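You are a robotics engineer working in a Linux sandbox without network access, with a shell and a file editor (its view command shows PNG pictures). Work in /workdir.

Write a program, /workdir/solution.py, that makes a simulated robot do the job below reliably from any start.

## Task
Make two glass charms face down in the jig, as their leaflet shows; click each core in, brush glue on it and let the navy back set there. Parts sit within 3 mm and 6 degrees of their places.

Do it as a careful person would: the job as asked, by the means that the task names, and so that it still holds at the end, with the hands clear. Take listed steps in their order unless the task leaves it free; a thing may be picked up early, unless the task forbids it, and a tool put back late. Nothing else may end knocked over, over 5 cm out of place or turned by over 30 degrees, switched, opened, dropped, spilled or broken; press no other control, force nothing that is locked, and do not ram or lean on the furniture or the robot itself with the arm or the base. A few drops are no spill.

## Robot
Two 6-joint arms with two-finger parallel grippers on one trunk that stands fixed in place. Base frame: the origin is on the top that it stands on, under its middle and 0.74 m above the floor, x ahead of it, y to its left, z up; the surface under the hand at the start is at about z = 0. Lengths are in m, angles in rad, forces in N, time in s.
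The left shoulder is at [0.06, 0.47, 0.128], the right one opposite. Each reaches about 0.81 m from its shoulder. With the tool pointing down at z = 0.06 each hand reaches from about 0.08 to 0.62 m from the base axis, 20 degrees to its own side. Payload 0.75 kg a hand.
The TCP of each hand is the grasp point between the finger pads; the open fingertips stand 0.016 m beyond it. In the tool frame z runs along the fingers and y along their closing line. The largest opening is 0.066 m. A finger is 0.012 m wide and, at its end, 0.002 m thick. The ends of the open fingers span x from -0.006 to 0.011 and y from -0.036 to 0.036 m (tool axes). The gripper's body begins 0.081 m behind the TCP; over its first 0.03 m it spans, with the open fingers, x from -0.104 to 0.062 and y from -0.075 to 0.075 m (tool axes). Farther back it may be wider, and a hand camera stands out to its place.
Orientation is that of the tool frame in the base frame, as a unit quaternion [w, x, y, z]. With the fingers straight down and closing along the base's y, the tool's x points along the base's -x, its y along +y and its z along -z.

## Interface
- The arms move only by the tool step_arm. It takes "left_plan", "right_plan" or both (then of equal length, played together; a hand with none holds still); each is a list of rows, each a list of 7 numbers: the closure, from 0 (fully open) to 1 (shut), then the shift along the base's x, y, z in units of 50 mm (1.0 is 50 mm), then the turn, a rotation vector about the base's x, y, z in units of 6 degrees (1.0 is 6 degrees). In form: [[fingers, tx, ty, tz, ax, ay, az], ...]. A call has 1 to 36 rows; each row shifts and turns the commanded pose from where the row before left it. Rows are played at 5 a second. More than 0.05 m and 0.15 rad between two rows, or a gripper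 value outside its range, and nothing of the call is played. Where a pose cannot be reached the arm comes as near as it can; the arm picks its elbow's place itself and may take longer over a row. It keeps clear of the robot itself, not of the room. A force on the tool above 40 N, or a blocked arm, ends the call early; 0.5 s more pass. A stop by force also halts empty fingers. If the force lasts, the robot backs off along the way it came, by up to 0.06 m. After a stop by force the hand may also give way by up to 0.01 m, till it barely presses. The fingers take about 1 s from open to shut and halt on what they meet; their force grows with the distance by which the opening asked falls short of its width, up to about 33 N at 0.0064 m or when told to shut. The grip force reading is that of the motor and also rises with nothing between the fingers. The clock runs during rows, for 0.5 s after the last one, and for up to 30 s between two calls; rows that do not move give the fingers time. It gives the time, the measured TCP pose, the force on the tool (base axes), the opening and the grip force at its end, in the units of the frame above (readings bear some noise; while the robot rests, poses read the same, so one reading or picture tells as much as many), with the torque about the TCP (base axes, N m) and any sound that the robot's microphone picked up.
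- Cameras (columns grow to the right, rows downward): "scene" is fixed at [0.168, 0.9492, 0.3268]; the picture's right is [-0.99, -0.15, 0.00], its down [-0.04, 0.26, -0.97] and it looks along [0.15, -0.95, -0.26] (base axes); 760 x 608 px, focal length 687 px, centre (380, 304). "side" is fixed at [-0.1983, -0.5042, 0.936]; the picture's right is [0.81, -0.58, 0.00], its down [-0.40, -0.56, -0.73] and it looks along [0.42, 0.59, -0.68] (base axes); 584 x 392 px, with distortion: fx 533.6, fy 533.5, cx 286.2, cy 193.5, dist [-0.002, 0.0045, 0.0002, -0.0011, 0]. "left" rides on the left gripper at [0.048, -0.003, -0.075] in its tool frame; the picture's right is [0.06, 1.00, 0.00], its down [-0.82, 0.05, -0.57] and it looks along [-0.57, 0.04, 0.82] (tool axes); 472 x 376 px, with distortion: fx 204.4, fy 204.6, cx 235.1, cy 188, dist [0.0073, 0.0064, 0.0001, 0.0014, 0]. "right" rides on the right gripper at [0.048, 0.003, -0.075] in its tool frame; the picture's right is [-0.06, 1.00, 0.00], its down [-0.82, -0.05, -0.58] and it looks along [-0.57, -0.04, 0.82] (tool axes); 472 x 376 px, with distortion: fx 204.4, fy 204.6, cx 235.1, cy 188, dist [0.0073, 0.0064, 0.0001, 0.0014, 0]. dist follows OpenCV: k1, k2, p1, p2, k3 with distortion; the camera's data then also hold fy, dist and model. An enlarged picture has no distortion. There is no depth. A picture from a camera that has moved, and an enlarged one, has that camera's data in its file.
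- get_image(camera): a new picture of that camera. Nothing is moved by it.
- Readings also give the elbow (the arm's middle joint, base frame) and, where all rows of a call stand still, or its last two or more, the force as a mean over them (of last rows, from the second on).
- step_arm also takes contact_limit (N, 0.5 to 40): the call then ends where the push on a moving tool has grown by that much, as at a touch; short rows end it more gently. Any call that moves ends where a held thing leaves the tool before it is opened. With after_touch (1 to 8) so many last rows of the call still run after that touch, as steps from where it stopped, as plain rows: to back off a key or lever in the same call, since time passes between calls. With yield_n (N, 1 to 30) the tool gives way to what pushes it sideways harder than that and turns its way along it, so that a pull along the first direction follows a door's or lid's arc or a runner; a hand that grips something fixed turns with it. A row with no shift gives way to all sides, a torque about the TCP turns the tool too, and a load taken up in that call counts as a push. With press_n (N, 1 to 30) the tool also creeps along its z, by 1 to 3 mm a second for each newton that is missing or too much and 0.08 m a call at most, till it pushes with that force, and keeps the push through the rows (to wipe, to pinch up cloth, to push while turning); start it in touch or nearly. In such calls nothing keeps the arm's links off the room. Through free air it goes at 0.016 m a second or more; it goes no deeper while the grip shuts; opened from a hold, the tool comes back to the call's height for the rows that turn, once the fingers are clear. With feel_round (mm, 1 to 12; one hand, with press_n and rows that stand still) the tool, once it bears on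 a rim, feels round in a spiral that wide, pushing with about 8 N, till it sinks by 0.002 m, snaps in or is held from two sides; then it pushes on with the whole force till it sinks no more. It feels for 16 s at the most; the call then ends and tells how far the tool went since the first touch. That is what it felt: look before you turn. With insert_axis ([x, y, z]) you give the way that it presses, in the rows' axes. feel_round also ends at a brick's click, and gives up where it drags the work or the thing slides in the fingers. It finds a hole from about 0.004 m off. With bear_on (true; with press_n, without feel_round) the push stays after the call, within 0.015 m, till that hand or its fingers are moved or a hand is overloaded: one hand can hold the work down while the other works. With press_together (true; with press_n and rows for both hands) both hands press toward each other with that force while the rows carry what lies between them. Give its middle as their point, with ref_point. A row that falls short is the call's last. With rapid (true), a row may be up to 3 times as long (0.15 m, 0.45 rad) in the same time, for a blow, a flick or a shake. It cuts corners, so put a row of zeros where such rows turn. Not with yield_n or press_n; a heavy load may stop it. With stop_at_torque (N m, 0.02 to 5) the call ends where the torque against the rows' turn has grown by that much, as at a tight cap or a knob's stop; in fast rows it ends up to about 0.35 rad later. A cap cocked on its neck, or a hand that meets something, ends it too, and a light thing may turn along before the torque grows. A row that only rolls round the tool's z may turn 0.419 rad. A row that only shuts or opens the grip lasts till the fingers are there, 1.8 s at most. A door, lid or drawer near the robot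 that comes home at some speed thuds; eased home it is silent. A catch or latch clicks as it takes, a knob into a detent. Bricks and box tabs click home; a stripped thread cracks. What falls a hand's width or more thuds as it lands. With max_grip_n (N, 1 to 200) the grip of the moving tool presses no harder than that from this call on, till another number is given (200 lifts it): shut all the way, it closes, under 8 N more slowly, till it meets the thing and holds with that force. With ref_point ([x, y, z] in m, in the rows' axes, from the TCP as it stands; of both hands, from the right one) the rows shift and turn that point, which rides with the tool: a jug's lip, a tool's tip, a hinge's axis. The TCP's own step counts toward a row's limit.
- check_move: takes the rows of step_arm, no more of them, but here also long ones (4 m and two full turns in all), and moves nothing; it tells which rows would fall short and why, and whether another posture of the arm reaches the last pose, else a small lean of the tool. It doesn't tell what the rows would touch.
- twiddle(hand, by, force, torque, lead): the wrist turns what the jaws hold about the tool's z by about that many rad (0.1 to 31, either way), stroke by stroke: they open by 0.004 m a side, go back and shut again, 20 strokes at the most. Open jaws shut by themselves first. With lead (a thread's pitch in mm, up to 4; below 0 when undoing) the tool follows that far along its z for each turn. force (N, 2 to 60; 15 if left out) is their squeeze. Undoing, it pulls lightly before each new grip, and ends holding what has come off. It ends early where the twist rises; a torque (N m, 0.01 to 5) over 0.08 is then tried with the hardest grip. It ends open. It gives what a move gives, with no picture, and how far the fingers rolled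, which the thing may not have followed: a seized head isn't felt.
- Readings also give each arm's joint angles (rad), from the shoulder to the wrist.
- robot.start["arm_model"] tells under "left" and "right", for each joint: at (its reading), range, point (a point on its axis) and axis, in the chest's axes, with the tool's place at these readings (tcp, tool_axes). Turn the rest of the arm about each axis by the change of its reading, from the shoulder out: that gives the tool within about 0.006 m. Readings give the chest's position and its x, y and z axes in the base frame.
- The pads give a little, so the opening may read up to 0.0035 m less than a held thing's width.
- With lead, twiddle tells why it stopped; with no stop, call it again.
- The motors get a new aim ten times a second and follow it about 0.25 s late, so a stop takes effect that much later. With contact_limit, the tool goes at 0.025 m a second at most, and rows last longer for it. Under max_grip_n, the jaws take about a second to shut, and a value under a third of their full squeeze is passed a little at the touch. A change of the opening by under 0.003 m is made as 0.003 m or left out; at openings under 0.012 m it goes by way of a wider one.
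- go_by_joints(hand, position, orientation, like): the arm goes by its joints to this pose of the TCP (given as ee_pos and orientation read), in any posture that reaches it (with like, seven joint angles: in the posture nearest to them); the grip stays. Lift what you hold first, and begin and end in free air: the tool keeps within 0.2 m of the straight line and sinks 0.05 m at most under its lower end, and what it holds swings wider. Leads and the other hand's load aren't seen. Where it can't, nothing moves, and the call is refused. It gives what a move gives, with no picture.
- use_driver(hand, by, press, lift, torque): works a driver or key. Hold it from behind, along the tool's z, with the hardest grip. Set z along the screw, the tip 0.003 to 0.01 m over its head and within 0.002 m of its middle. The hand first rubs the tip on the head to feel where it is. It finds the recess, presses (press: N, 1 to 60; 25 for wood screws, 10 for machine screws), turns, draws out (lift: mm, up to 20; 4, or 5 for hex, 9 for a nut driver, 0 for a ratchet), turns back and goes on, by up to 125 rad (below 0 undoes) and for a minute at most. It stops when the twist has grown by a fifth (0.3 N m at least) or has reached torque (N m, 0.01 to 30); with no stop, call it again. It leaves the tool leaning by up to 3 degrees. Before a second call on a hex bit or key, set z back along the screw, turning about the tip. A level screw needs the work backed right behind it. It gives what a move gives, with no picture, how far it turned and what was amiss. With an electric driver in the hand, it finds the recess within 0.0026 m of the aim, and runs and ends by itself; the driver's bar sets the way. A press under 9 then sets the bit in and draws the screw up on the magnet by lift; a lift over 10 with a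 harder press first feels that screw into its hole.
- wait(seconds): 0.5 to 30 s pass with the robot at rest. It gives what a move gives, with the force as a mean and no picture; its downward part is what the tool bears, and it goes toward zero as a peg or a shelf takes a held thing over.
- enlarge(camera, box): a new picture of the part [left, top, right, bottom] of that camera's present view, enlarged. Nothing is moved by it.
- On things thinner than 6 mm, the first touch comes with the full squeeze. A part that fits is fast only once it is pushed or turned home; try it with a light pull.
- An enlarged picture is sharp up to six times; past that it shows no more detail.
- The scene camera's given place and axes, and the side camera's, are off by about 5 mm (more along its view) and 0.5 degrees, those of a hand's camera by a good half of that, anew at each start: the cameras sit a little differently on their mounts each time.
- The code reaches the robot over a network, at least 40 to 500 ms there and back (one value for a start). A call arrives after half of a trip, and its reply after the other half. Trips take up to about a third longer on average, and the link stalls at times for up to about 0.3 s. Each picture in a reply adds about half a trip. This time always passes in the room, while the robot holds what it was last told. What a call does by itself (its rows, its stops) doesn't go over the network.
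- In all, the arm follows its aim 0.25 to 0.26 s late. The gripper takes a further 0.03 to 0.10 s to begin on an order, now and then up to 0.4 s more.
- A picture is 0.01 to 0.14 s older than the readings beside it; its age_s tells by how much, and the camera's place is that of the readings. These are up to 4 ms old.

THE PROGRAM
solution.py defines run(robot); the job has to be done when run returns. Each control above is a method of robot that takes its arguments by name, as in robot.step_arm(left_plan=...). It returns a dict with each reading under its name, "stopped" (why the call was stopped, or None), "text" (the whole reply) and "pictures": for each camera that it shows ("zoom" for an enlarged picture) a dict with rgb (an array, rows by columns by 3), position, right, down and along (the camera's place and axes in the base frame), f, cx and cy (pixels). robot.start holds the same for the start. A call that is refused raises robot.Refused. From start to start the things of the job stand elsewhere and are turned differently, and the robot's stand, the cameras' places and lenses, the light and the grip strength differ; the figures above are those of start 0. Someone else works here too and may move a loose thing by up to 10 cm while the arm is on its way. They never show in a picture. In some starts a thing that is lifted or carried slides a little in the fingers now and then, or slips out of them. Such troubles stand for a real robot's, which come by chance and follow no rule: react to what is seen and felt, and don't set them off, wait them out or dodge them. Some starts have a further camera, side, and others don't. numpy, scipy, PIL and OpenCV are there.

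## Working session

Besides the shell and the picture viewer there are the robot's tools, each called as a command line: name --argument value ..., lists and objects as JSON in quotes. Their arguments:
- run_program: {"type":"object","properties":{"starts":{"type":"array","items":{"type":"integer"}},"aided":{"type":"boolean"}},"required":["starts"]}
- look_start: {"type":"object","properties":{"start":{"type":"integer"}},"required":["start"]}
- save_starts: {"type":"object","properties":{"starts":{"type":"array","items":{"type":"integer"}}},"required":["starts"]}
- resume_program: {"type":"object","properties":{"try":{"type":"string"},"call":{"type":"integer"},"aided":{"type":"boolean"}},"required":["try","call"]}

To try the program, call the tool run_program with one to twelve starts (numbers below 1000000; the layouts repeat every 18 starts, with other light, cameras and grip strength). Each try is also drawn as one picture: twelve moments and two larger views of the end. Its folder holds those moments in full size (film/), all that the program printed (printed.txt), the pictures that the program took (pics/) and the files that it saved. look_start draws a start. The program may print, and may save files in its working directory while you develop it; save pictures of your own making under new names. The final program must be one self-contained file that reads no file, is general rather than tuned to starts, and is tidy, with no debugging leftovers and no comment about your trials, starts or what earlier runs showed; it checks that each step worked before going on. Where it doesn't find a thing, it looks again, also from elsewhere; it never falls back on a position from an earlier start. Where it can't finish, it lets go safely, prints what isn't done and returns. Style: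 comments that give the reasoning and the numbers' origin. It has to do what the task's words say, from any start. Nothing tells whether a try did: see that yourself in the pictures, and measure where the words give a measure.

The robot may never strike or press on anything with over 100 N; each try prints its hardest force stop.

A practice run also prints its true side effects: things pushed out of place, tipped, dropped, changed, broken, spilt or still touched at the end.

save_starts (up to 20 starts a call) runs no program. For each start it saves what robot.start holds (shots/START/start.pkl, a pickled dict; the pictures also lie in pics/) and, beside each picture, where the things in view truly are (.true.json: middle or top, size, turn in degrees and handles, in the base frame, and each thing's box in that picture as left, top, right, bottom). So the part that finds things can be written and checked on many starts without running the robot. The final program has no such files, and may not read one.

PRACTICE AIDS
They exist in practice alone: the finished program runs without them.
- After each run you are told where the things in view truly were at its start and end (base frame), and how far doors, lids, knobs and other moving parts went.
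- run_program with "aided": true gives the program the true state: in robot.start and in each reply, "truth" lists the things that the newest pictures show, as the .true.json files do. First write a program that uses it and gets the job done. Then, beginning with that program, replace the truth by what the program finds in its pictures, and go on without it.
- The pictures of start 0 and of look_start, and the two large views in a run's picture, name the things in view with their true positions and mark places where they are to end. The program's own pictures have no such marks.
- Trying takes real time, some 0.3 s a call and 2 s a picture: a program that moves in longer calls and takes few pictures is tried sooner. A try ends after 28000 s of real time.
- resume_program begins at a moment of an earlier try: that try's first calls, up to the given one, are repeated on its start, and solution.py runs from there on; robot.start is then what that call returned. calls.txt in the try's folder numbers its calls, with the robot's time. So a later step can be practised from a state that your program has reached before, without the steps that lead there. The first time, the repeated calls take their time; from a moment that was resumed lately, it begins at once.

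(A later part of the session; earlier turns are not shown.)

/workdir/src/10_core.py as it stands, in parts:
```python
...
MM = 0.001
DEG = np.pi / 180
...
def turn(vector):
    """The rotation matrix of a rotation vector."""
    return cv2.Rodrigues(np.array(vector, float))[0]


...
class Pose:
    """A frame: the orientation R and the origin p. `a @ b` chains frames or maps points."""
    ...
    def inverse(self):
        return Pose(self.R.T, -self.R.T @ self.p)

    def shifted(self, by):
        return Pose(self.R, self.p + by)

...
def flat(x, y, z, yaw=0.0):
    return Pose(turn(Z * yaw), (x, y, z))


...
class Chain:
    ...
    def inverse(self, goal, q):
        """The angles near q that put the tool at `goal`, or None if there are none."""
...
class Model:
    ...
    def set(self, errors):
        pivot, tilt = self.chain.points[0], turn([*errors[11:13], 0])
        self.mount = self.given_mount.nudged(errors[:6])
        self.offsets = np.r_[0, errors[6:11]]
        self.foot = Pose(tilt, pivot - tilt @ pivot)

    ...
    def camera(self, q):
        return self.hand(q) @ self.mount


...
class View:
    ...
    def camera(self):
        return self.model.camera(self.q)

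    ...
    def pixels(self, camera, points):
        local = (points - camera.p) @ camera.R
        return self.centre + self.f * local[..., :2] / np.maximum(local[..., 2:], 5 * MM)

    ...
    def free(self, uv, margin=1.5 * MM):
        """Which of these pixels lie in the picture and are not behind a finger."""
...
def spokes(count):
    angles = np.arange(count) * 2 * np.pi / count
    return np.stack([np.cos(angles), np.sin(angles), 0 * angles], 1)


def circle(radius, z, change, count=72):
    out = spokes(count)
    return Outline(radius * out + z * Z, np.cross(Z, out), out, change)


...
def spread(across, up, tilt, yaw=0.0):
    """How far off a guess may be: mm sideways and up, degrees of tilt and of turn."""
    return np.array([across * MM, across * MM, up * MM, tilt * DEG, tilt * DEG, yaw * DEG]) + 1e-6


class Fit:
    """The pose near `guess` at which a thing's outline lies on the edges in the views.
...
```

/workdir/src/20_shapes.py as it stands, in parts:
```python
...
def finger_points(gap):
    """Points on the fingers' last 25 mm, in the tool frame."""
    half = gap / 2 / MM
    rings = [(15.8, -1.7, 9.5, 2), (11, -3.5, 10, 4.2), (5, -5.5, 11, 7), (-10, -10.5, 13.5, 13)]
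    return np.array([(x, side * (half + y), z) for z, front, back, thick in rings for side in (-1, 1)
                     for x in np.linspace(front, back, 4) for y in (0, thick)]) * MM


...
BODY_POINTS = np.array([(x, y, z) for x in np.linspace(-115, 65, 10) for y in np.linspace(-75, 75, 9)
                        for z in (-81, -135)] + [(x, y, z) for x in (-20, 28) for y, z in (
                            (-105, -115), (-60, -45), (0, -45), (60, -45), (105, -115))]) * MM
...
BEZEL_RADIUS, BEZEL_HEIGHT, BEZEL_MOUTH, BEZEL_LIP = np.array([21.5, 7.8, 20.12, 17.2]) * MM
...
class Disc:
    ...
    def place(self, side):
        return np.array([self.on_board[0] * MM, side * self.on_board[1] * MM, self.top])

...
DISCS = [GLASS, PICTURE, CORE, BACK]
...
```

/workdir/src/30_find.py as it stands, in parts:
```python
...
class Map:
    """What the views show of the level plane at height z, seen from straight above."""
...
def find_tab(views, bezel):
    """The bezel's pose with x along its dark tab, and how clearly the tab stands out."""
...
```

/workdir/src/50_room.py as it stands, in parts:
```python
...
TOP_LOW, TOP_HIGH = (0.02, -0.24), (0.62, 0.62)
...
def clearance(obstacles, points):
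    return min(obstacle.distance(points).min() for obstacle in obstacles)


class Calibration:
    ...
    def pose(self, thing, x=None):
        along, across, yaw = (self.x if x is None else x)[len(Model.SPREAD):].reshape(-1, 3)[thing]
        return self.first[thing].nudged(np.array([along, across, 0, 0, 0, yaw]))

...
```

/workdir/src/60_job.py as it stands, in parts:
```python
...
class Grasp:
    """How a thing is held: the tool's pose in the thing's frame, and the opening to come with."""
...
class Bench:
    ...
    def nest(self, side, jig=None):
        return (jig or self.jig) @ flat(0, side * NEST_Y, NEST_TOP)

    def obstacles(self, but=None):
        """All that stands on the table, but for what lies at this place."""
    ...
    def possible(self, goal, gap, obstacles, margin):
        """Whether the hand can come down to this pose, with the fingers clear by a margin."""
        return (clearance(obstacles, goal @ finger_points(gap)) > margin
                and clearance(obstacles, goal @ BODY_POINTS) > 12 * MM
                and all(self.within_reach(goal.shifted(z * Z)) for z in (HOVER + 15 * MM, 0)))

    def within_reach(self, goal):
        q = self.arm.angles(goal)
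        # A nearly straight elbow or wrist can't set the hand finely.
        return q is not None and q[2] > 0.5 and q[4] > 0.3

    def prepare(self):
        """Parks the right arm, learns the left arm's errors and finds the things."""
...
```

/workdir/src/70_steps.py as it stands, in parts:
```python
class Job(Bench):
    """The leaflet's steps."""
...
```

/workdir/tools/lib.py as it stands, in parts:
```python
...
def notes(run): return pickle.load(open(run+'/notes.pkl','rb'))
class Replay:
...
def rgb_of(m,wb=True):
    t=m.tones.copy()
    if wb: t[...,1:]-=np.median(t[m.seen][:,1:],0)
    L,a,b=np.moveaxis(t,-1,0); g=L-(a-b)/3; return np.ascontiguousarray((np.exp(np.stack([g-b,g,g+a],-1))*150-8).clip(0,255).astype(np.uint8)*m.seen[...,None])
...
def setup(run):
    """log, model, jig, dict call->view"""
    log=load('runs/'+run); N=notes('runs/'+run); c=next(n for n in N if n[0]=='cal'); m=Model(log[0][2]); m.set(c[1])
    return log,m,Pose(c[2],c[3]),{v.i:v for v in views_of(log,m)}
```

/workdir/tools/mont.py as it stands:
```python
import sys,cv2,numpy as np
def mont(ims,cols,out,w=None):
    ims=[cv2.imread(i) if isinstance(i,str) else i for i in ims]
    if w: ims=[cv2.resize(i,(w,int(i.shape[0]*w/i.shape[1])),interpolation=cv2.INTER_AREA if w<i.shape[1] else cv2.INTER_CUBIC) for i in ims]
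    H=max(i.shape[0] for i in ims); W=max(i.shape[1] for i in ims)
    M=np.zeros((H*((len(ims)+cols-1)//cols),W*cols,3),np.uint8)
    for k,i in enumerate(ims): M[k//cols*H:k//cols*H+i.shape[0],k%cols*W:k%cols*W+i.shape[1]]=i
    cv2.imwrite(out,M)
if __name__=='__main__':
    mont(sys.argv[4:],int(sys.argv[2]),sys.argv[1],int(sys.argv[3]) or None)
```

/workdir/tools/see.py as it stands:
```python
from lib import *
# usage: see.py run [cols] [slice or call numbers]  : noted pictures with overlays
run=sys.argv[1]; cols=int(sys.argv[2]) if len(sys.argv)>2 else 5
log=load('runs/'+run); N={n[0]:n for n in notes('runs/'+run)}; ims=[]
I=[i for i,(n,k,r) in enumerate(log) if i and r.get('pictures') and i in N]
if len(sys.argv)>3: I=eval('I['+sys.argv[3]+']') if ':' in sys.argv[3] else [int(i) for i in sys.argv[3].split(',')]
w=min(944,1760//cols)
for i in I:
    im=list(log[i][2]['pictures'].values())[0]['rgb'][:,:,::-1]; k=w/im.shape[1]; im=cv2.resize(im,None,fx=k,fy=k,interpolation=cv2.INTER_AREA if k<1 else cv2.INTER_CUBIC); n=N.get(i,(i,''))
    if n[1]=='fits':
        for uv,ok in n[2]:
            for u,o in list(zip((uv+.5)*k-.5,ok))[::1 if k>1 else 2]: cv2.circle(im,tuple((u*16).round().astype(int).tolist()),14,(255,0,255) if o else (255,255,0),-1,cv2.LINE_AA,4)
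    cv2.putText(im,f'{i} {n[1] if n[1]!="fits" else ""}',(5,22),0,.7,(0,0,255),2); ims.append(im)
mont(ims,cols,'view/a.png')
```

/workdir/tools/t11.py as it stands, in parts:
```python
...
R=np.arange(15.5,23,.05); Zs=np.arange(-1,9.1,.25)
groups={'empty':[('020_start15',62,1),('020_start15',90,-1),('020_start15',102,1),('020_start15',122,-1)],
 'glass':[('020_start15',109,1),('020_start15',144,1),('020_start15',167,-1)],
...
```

```bash
cd /workdir && cat > tools/t16.py <<'E'
from lib import *
import time
ims=[]
for s in (2,5,6,7,8,16):
    run=f'030_start{s}'; log,m,jig,V=setup(run)
    P=[n for n in notes('runs/'+run) if isinstance(n[1],str) and n[1]=='pic']
    for a,b in zip(P[::2],P[1::2]):
        views=[V[a[0]],V[b[0]]]; g=a[2]
        T=[t for t in log[a[0]][2].get('truth',[]) if t['name']=='brass bezel']
        T=min(T,key=lambda t:np.hypot(*(np.array(t['centre'])-g)[:2])) if T else None
        print(s,g*1e3,T and (T['centre'],T['yaw'],T['tilt'],T['foot_top_z']))
        for vs in (views[:1],views[1:],views):
            t0=time.time()
            starts=[Pose(p=(*g[:2],0)),Pose(p=(*g[:2],.008))]+[Pose(turn(np.cross(d,Z)*12*DEG),(*g[:2],.0045)) for d in spokes(8)]
            F=[Fit(vs,bezel_outline,p,spread(3,.7,2)) for p in starts]
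            f=max(F,key=lambda f:f.support)
            f=Fit(vs,bezel_outline,f.pose,spread(1,1.5,2))
            tab,c=find_tab(vs,f.pose)
            print('   ',f.pose.p*1e3,f.pose.R[:,2]/DEG,round(f.support,2),'tab',round(tab.yaw/DEG),round(c,2),np.array([x.support for x in F]),round(time.time()-t0,1))
E
python tools/t16.py
```

```text
2 [180.5 315.    0. ] ([0.177, 0.315, 0.006], 99.0, 14, [-0.006, 0.018])
    [181.79 315.13   5.44] [-12.07  -4.19  55.85] 0.95 tab -173 0.48 [0.63 0.64 0.95 0.94 0.67 0.6  0.56 0.63 0.61 0.95] 0.5
    [181.87 315.02   5.15] [-12.84  -4.9   55.62] 0.92 tab -174 0.51 [0.56 0.69 0.92 0.92 0.58 0.5  0.62 0.56 0.68 0.8 ] 0.5
    [181.85 315.14   5.45] [-12.8   -5.05  55.62] 0.92 tab -173 0.48 [0.48 0.66 0.93 0.92 0.5  0.54 0.55 0.56 0.55 0.86] 0.9
2 [195.5   9.    0. ] ([0.2, 0.001, 0.004], 162.0, 0, [0.0, 0.008])
    [196.05   8.95   0.08] [-0.06  0.01 57.3 ] 0.96 tab -109 0.55 [0.96 0.61 0.77 0.63 0.74 0.8  0.66 0.71 0.68 0.65] 0.5
    [196.04   8.95   0.12] [-0.54 -0.78 57.29] 0.82 tab -107 0.56 [0.82 0.51 0.5  0.64 0.61 0.47 0.55 0.64 0.62 0.44] 0.5
    [196.04   8.97   0.14] [-0.23 -0.48 57.29] 0.9 tab -108 0.55 [0.9  0.51 0.56 0.49 0.63 0.66 0.57 0.71 0.59 0.55] 0.9
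5 [384.5 129.    0. ] ([0.387, 0.141, 0.004], -44.0, 0, [0.0, 0.008])
    [384.26 129.32  -0.02] [ 0.18 -0.09 57.3 ] 0.96 tab 45 0.55 [0.96 0.48 0.55 0.63 0.53 0.74 0.74 0.71 0.64 0.64] 0.4
    [384.37 129.17  -0.3 ] [ 0.31  0.84 57.29] 0.92 tab 45 0.53 [0.92 0.55 0.57 0.62 0.63 0.68 0.58 0.62 0.69 0.66] 0.4
    [384.33 129.26  -0.13] [ 0.05  0.36 57.29] 0.94 tab 45 0.54 [0.94 0.53 0.61 0.74 0.54 0.68 0.71 0.54 0.6  0.6 ] 0.8
5 [183.5 297.    0. ] ([0.169, 0.304, 0.008], 74.0, 15, [-0.002, 0.019])
    [184.58 298.77   5.02] [ -7.72 -11.59  55.58] 0.89 tab 160 0.45 [0.69 0.52 0.7  0.9  0.65 0.61 0.49 0.56 0.55 0.65] 0.4
    [184.56 298.71   5.12] [ -7.64 -11.94  55.51] 0.92 tab 161 0.46 [0.56 0.67 0.63 0.92 0.72 0.56 0.48 0.55 0.51 0.57] 0.4
    [184.56 298.76   5.21] [ -7.74 -11.96  55.5 ] 0.91 tab 160 0.43 [0.56 0.47 0.68 0.91 0.68 0.62 0.46 0.48 0.51 0.58] 0.8
6 [401.  175.5   0. ] ([0.405, 0.185, 0.004], -65.0, 0, [0.0, 0.008])
    [400.82 175.11  -0.17] [ 0.53 -0.14 57.29] 0.96 tab 23 0.55 [0.96 0.52 0.54 0.63 0.57 0.68 0.73 0.6  0.67 0.69] 0.4
    [400.99 175.04  -0.01] [ 0.52  0.19 57.29] 0.92 tab 24 0.55 [0.92 0.55 0.56 0.57 0.68 0.73 0.82 0.6  0.61 0.68] 0.4
    [400.91 175.06  -0.09] [ 0.34  0.06 57.29] 0.94 tab 23 0.55 [0.94 0.53 0.62 0.77 0.56 0.69 0.78 0.54 0.61 0.63] 0.8
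7 [392. 243.   0.] ([0.403, 0.253, 0.004], -39.0, 0, [0.0, 0.008])
    [392.08 242.91   0.5 ] [ 0.76 -0.04 57.29] 0.94 tab 49 0.56 [0.94 0.55 0.62 0.63 0.6  0.69 0.71 0.64 0.63 0.67] 0.4
    [392.44 242.88   0.09] [ 1.07 -0.45 57.28] 0.9 tab 50 0.56 [0.9  0.52 0.71 0.53 0.7  0.74 0.61 0.58 0.66 0.7 ] 0.4
    [392.36 242.9    0.07] [ 0.29 -0.5  57.29] 0.93 tab 50 0.56 [0.92 0.5  0.6  0.62 0.67 0.64 0.74 0.51 0.57 0.6 ] 0.8
7 [287. -45.   0.] ([0.284, -0.033, 0.012], 48.0, 0, [0.008, 0.016])
    [285.69 -41.1    8.05] [-0.49  0.25 57.29] 0.84 tab -159 0.33 [0.57 0.84 0.86 0.69 0.52 0.57 0.56 0.53 0.7  0.85] 0.4
    [285.62 -41.1    8.15] [ 0.13  0.18 57.3 ] 0.78 tab -95 0.23 [0.49 0.78 0.6  0.6  0.57 0.56 0.6  0.55 0.78 0.67] 0.4
    [285.64 -41.09   8.16] [-0.15  0.2  57.3 ] 0.81 tab -159 0.22 [0.49 0.81 0.71 0.47 0.56 0.49 0.5  0.48 0.82 0.82] 0.8
8 [260. 138.   0.] ([0.267, 0.132, 0.004], -153.0, 0, [0.0, 0.008])
    [260.86 138.72  -0.11] [-0.44  0.22 57.29] 0.95 tab -63 0.51 [0.95 0.7  0.6  0.61 0.69 0.78 0.66 0.66 0.61 0.62] 0.4
    [260.59 138.95  -0.04] [-0.54  0.35 57.29] 0.93 tab -60 0.39 [0.93 0.59 0.57 0.66 0.7  0.64 0.61 0.69 0.75 0.78] 0.4
    [260.67 138.89   0.21] [ 0.15 -0.22 57.3 ] 0.94 tab -62 0.41 [0.92 0.51 0.57 0.5  0.61 0.65 0.57 0.61 0.63 0.56] 0.8
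8 [456.5 207.    0. ] ([0.463, 0.216, 0.004], -27.0, 0, [0.0, 0.008])
    [456.06 206.03  -0.18] [ 0.81 -0.11 57.29] 0.98 tab 63 0.57 [0.98 0.61 0.54 0.62 0.58 0.83 0.72 0.7  0.65 0.66] 0.4
    [455.93 206.13  -0.34] [ 1.04 -0.22 57.29] 0.89 tab 63 0.56 [0.89 0.52 0.59 0.54 0.61 0.72 0.61 0.55 0.64 0.59] 0.4
    [456.   206.08  -0.33] [ 0.99 -0.2  57.29] 0.94 tab 63 0.56 [0.94 0.52 0.59 0.53 0.61 0.56 0.82 0.58 0.59 0.6 ] 0.8
16 [383.   28.5   0. ] ([0.392, 0.03, 0.009], -95.0, 13, [-0.001, 0.018])
    [381.03  29.04   4.62] [-0.39 13.28 55.73] 0.94 tab -5 0.56 [0.62 0.62 0.63 0.55 0.53 0.5  0.5  0.69 0.94 0.94] 0.4
    [381.16  29.24   4.62] [-0.33 13.15 55.77] 0.95 tab -6 0.4 [0.69 0.59 0.7  0.6  0.52 0.63 0.7  0.7  0.95 0.95] 0.4
    [381.16  29.11   4.29] [-0.93 13.04 55.78] 0.94 tab -6 0.48 [0.58 0.58 0.66 0.51 0.51 0.56 0.62 0.74 0.94 0.94] 0.8
16 [237.5 369.    0. ] ([0.233, 0.377, 0.012], 33.0, 0, [0.008, 0.016])
    [237.56 368.11   8.67] [-0.46 -0.23 57.29] 0.86 tab -30 0.42 [0.51 0.86 0.86 0.62 0.48 0.53 0.47 0.49 0.51 0.56] 0.4
    [237.39 368.22   8.49] [-0.1   0.28 57.3 ] 0.84 tab -33 0.25 [0.58 0.84 0.81 0.62 0.42 0.48 0.49 0.76 0.83 0.86] 0.4
    [237.52 368.15   8.49] [-0.44  0.2  57.29] 0.84 tab -31 0.3 [0.52 0.84 0.58 0.52 0.51 0.48 0.46 0.41 0.73 0.79] 0.8
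```

```bash
cd /workdir && cat >> tools/lib.py <<'E'
def job_of(run):
    """A Job with the knowledge that prepare() had in that run."""
    log,m,jig,V=setup(run); S=next(n[1] for n in notes('runs/'+run) if n[0]=='state'); J=Job(Replay(log)); P=lambda p:Pose(np.array(p[0]),p[1])
    J.arm.model.set(np.array(S['cal'])); J.jig=P(S['jig']); J.leaflet=P(S['leaflet']); J.boards={s:P(b) for s,b in S['boards'].items()}
    return J,log,V
E
cat > tools/t17.py <<'E'
from lib import *
ims=[]
for s in (6,7,16):
    J,log,V=job_of(f'030_start{s}'); views=list(V.values())[:6]
    m=Map(views,8*MM,TOP_LOW,TOP_HIGH,1*MM); im=rgb_of(m)[::-1,::-1]; ims.append(np.ascontiguousarray(im))
    print(s,[(b.p*1e3,round(b.yaw/DEG)) for b in J.boards.values()],J.jig.p*1e3,J.jig.yaw/DEG,J.leaflet.p*1e3)
    p={6:(378,-56,4),7:(285.6,-41.1,8),16:(237.5,368.1,8)}[s]; side=1 if s==16 else -1
    q=J.boards[side].inverse()@(np.array(p)*MM); print(q*1e3,[(k.name,np.hypot(*(k.place(side)-q)[:2])*1e3) for k in DISCS])
mont(ims,2,'view/a.png')
E
python tools/t17.py
```

```text
6 [(array([269.05, 337.14,   0.  ]), 1), (array([249.99, -43.61,  -0.  ]), 9)] [289.15 154.92   0.  ] -0.6927339072975502 [479. 174.   0.]
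[124.45 -32.4    4.  ] [('glass', np.float64(199.47181449005842)), ('picture', np.float64(137.15779742140785)), ('core', np.float64(119.48315861833785)), ('back', np.float64(82.43033282235794))]
7 [(array([275.02, 403.02,   0.  ]), 2), (array([269.85, -35.52,   0.  ]), -19)] [279.89 157.99   0.  ] -0.39350223100543213 [476. 159.   0.]
[16.71 -0.07  8.  ] [('glass', np.float64(98.13974703790353)), ('picture', np.float64(36.97066853636425)), ('core', np.float64(36.84445024219372)), ('back', np.float64(69.74470259821119))]
16 [(array([274.66, 408.12,   0.  ]), -12), (array([321.73, -56.66,   0.  ]), 2)] [284.19 159.02   0.  ] -0.17439954551236636 [476. 195.   0.]
[-28.13 -46.81   8.  ] [('glass', np.float64(94.28552859086135)), ('picture', np.float64(35.1745682160228)), ('core', np.float64(88.26602328188878)), ('back', np.float64(105.79351216917962))]
```

View /workdir/view/a.png

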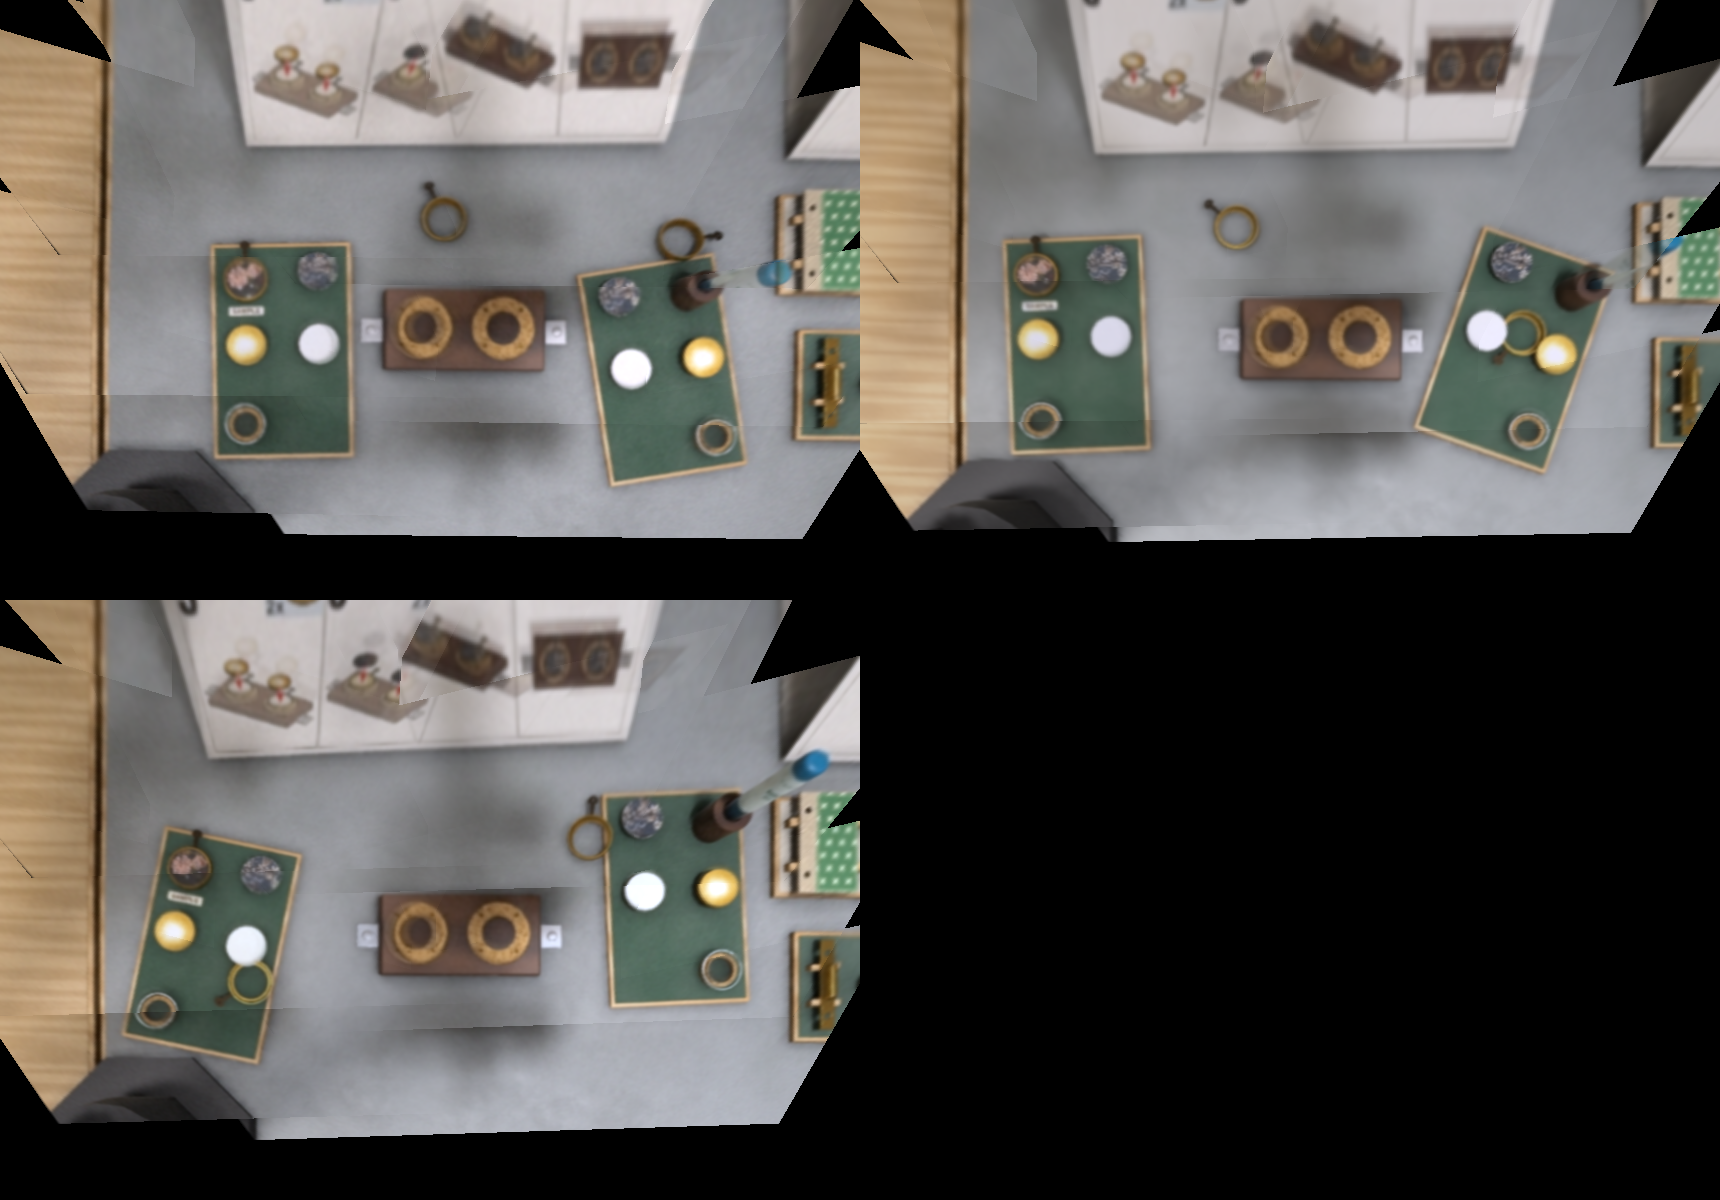

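```bash
cd /workdir && cat > tools/t18.py <<'E'
from lib import *
J,log,V=job_of('030_start6')
bz=Pose(turn(np.cross(Z,[1,.16,0])*12*DEG),(.378,-.056,.0045))@flat(0,0,0,-85*DEG)
here=J.obstacles(); 
print('pick (lean down, heading across -180..180 by 15)')
for lean in range(-40,61,5):
    row=''
    for yaw in range(-180,180,15):
        g=Grasp(yaw*DEG-bz.yaw,lean*DEG,BEZEL_HEIGHT-3*MM,2*MM,52*MM); t=bz@g.tool
        r=all(J.within_reach(t.shifted(z*Z)) for z in (0,.05)); c=clearance(here,t@BODY_POINTS); f=clearance(here,t@finger_points(g.gap))
        t2=J.nest(-1).shifted(2*MM*Z)@g.tool; r2=J.possible(t2,.049,here,.7*MM)
        row+='     .' if not r else '%4d%s%s'%(c*1e3,'f' if f<1.5*MM else ' ','*' if r2 else ' ')
    print('%3d'%lean,row)
print('   ',''.join('%6d'%y for y in range(-180,180,15)))
log,m,jig,V=setup('025_start15'); J,log,V=job_of('025_start15'); print(list(V))
E
python tools/t18.py; python tools/see.py 025_start15 4
```

```text
pick (lean down, heading across -180..180 by 15)
-40   -4       .     .     .     .     .     .     .     .     .     .     .     .     .     .     . -45 * -16f*   0f*   0f*  -8f*  -6f   -2f   -7f 
-35  -10       .     .     .     .     .     .     .     .     .     .     .     .     .     .     . -38 * -12f*   0f*   0f*     .  -6f   -5f*  -4f 
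-30   -6       .     .     .     .     .     .     .     .     .     .     .     .     .     .     .     .  -7f*   9f*  -4f*     .  -4f   -2f   -8  
-25      .     .     .     .     .     .     .     .     .     .     .     .     .     .     .     .     .  -2f*   4f*  -6f*     .  -7f   -4f   -5 *
-20      .     .     .     .     .     .     .     .     .     .     .     .     .     .     .     .     .     .   0f*  -4f*     .  -3f   -5f   -6 *
-15      .     .     .     .     .     .     .     .     .     .     .     .     .     .     .     .     .     .     .  -2f*     .  -6f   -1f      .
-10      .     .     .     .     .     .     .     .     .     .     .     .     .     .     .     .     .     .     .     .     .     .     .     .
 -5      .     .     .     .     .     .     .     .     .     .     .     .     .     .     .     .     .     .     .     .     .     .     .     .
  0      .     .     .     .     .     .     .     .     .     .     .     .     .     .     .     .     .     .     .     .     .     .     .     .
  5      .     .     .     .     .     .     .     .     .     .     .     .     .     .     .     .     .     .     .     .     .     .     .     .
 10      .     .     .     .     .     .     .     .     .     .     .     .     .     .     .     .     .     .     .     .     .     .     .     .
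 15      .     .     .     .     .     .     .     .     .     .     .     .     .     .     .     .     .     .     .     .     .     .     .     .
 20      .     .     .     .     .     .   0f*  -4f*  -3f*  -4f   -5f      .     .     .     .     .     .     .     .     .     .     .     .     .
 25      .     .     .     .     .  10f*   4f*  -6f*  -4f*  -7f   -3f   -7 *     .     .     .     .     .     .     .     .     .     .     .     .
 30      .     .     .     .     .   8f*   8f*  -4f*  -3f*  -3f   -3f   -7 *  -8 *     .     .     .     .     .     .     .     .     .     .     .
 35      .     .     .     .  -6 *   3f*  12f*   0f*  -5f*  -7f   -5f*  -3 *  -8 *     .     .     .     .     .     .     .     .     .     .     .
 40      .     .     .     . -13 *  -1f*  18f*   4f*  -8f*  -4f   -2f*  -8 *  -5 *     .     .     .     .     .     .     .     .     .     .     .
 45      .     .     .     . -19 *  -6 *  15f*   9f*  -7f*  -5f   -5f*  -5 * -10 *     .     .     .     .     .     .     .     .     .     .     .
 50      .     .     .     . -25 * -10 *   7f*  12f*     .     .  -3f*  -8f*  -6       .     .     .     .     .     .     .     .     .     .     .
 55      .     .     .     . -32 * -15 *   0f*   3f*     .     .  -6f*  -6f*  -9       .     .     .     .     .     .     .     .     .     .     .
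 60      .     .     .     . -38   -20 *   0f*   0f*     .     .  -1f   -9f   -9       .     .     .     .     .     .     .     .     .     .     .
      -180  -165  -150  -135  -120  -105   -90   -75   -60   -45   -30   -15     0    15    30    45    60    75    90   105   120   135   150   165
[5, 14, 21, 30, 34, 43, 51, 63, 73]
```

View /workdir/view/a.png

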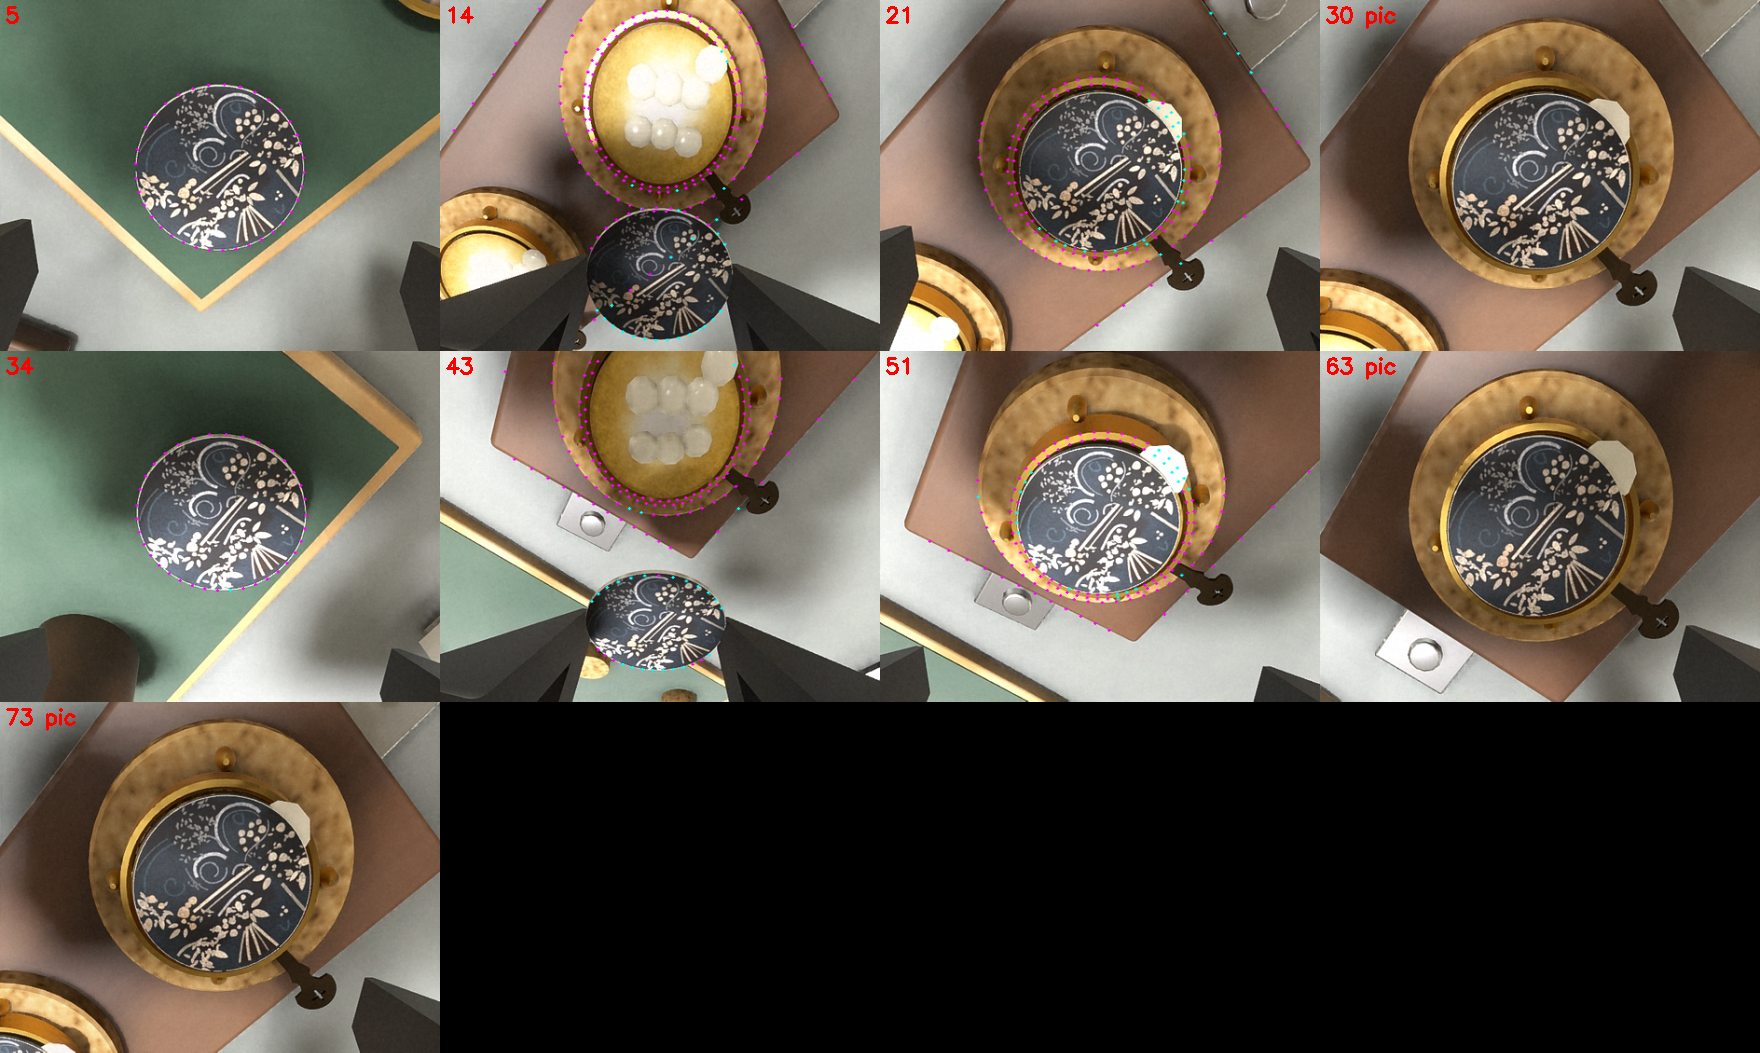

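```bash
cd /workdir && cat > tools/t19.py <<'E'
from lib import *
ims=[]
for run in ('020_start15','024_start15','020_start10'):
    log,m,jig,V=setup(run); J,_,_=job_of(run) if any(n[0]=='state' for n in notes('runs/'+run)) else (None,0,0)
    if J is None: continue
    for side,b in J.boards.items():
      for kind in DISCS[:3]:
        p=b@(kind.place(side)*[1,1,0]+.017*Z)
        for i,v in V.items():
            if i>40 or run[:3]=='024':
                uv=v.pixels(v.camera,p+spokes(8)*.012)
                if v.free(uv).all() and (v.camera.inverse()@p)[2]>0:
                    mp=Map([v],17*MM,p-.025,p+.025,.2*MM); im=rgb_of(mp,False)[::-1,::-1].copy()
                    for r in (12,14,16): cv2.circle(im,(125,125),r*5,(255,0,255),1)
                    cv2.putText(im,f'{run[:3]} {i} {kind.name}',(5,15),0,.5,(0,0,255),1); ims.append(im[:250,:250])
print(len(ims)); mont(ims[:28],7,'view/a.png')
E
python tools/t19.py
```

```text
6
```

View /workdir/view/a.png

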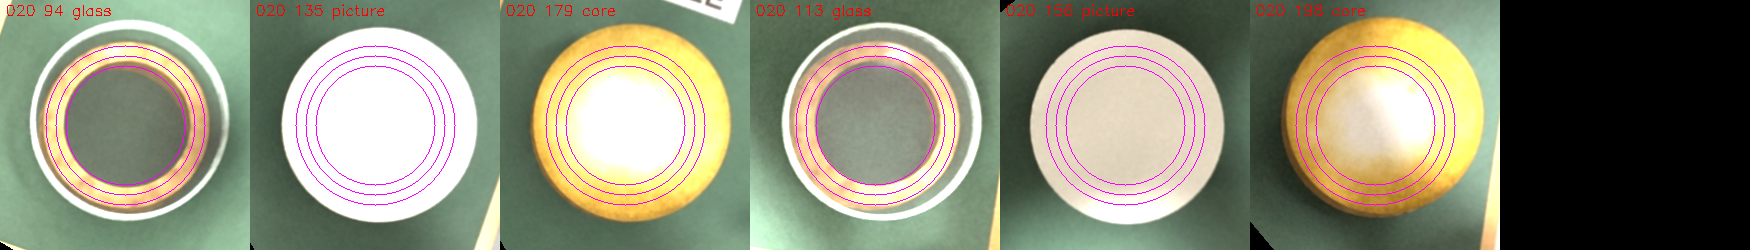

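```bash
cd /workdir && ls runs/025_start15 runs/025_start15/film; python tools/see.py 024_start15 4
```

```text
runs/025_start15:
calls.txt
film
film.png
log.pkl
notes.pkl
pics
printed.txt
solution.py

runs/025_start15/film:
00_585s.png
01_617s.png
02_654s.png
03_654s.png
04_688s.png
05_726s.png
06_768s.png
07_810s.png
08_854s.png
09_854s.png
10_916s.png
11_964s.png
```

View /workdir/view/a.png

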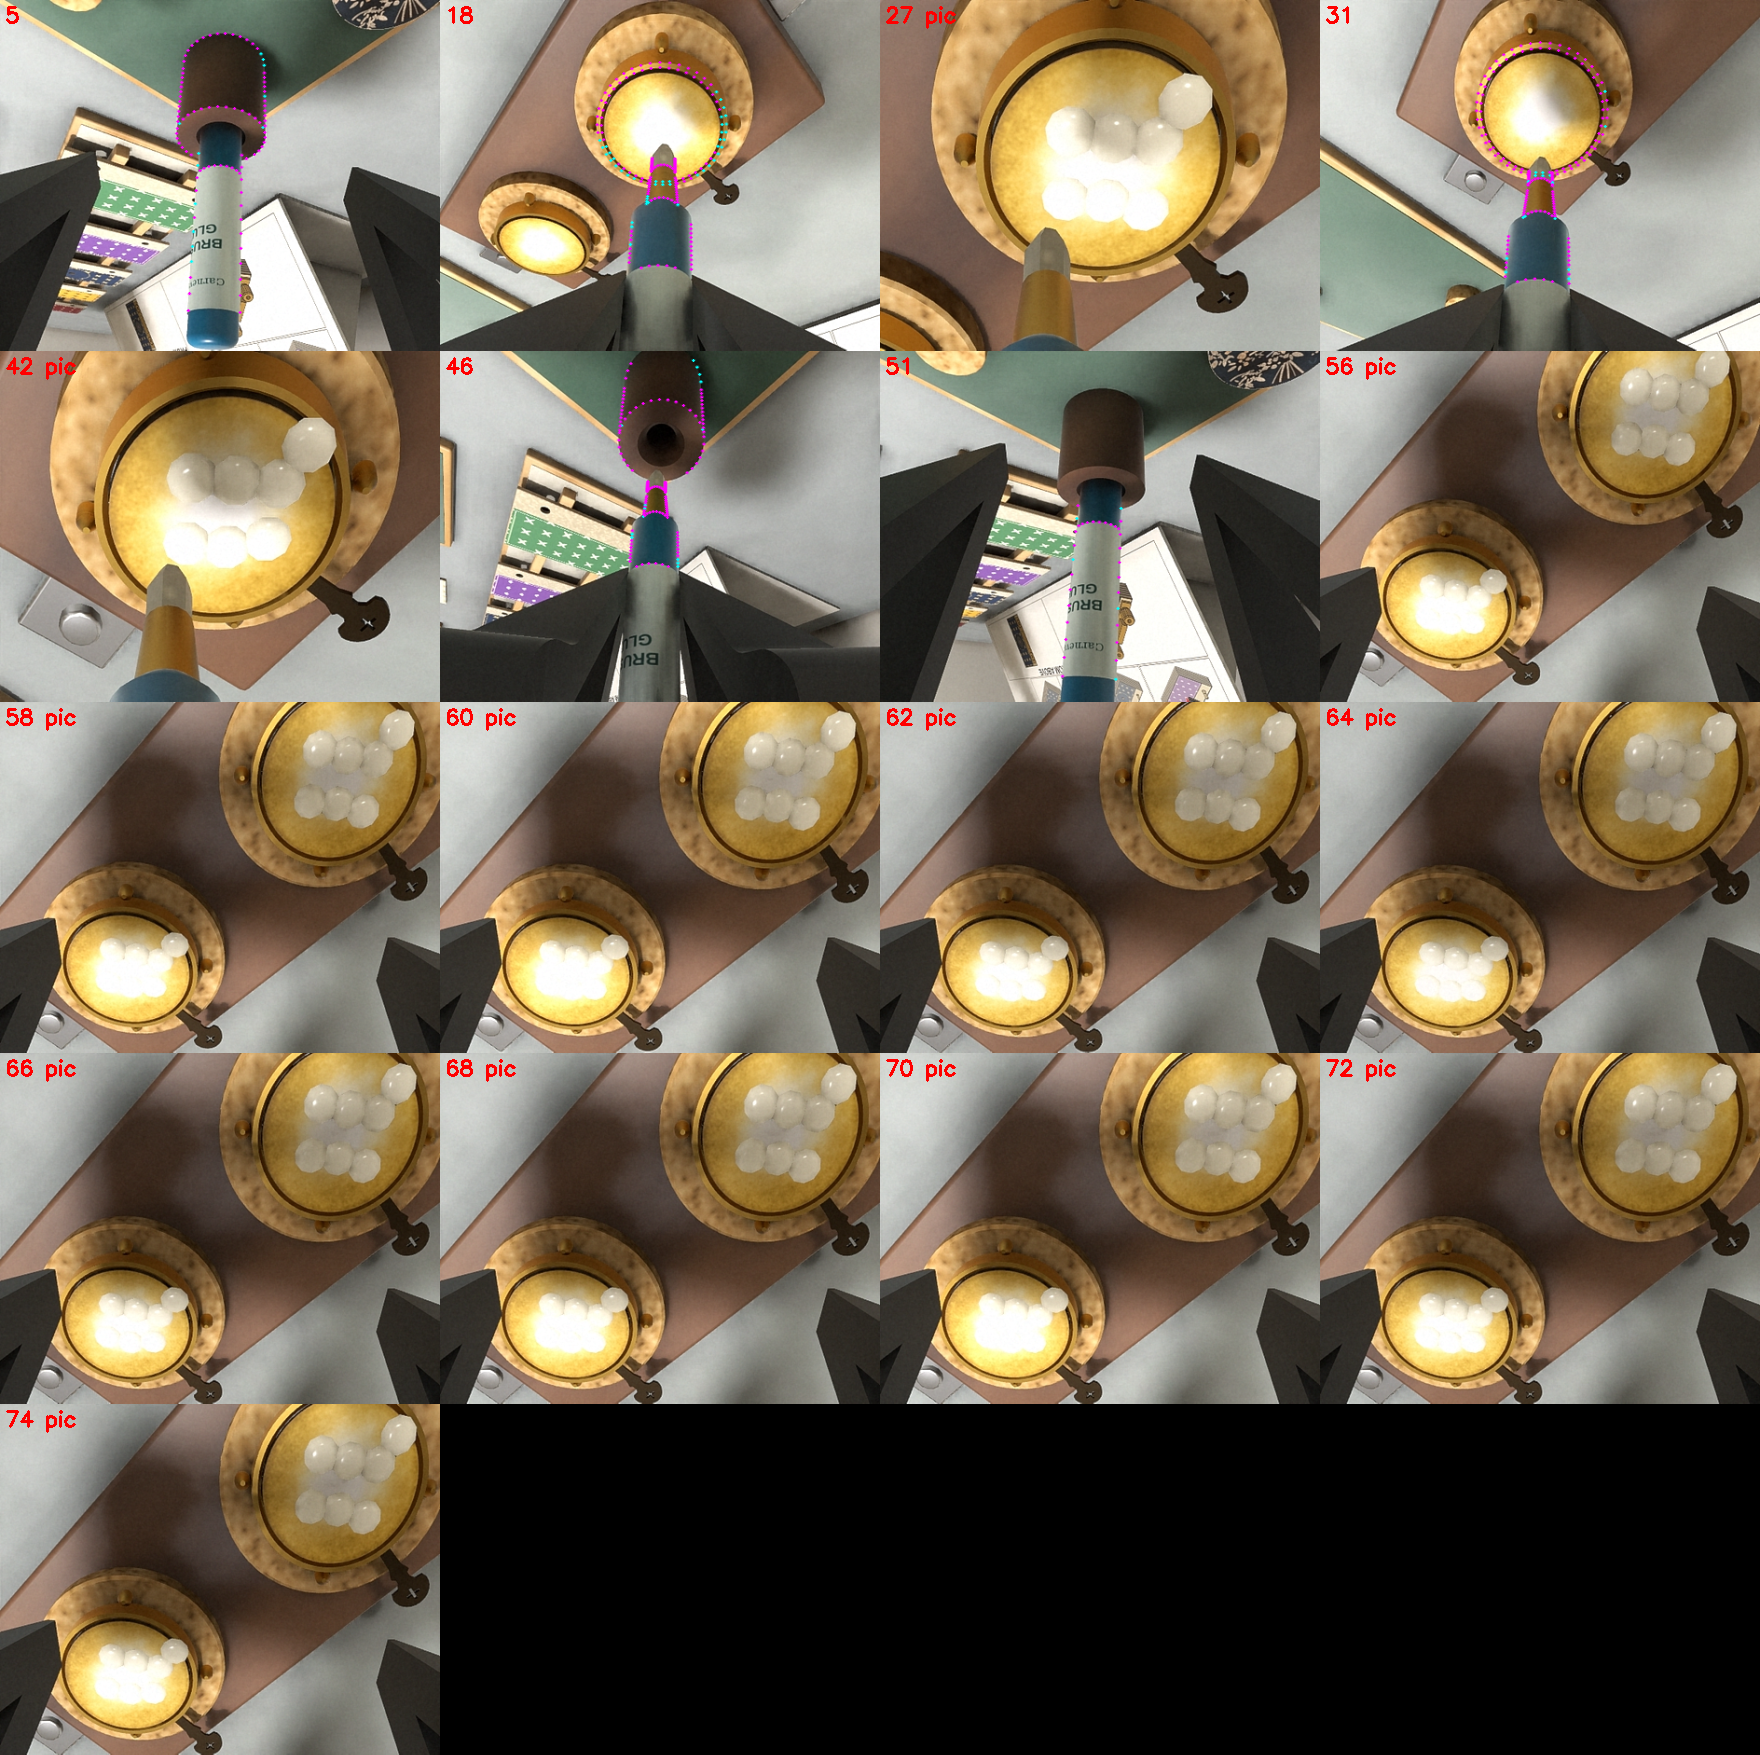

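```bash
cd /workdir && python - <<'E'
import cv2
im=cv2.imread('runs/025_start15/film/11_964s.png'); print(im.shape)
cv2.imwrite('view/a.png',im if im.shape[1]<1200 else cv2.resize(im,None,fx=1200/im.shape[1],fy=1200/im.shape[1]))
E
```

```text
(400, 640, 3)
```

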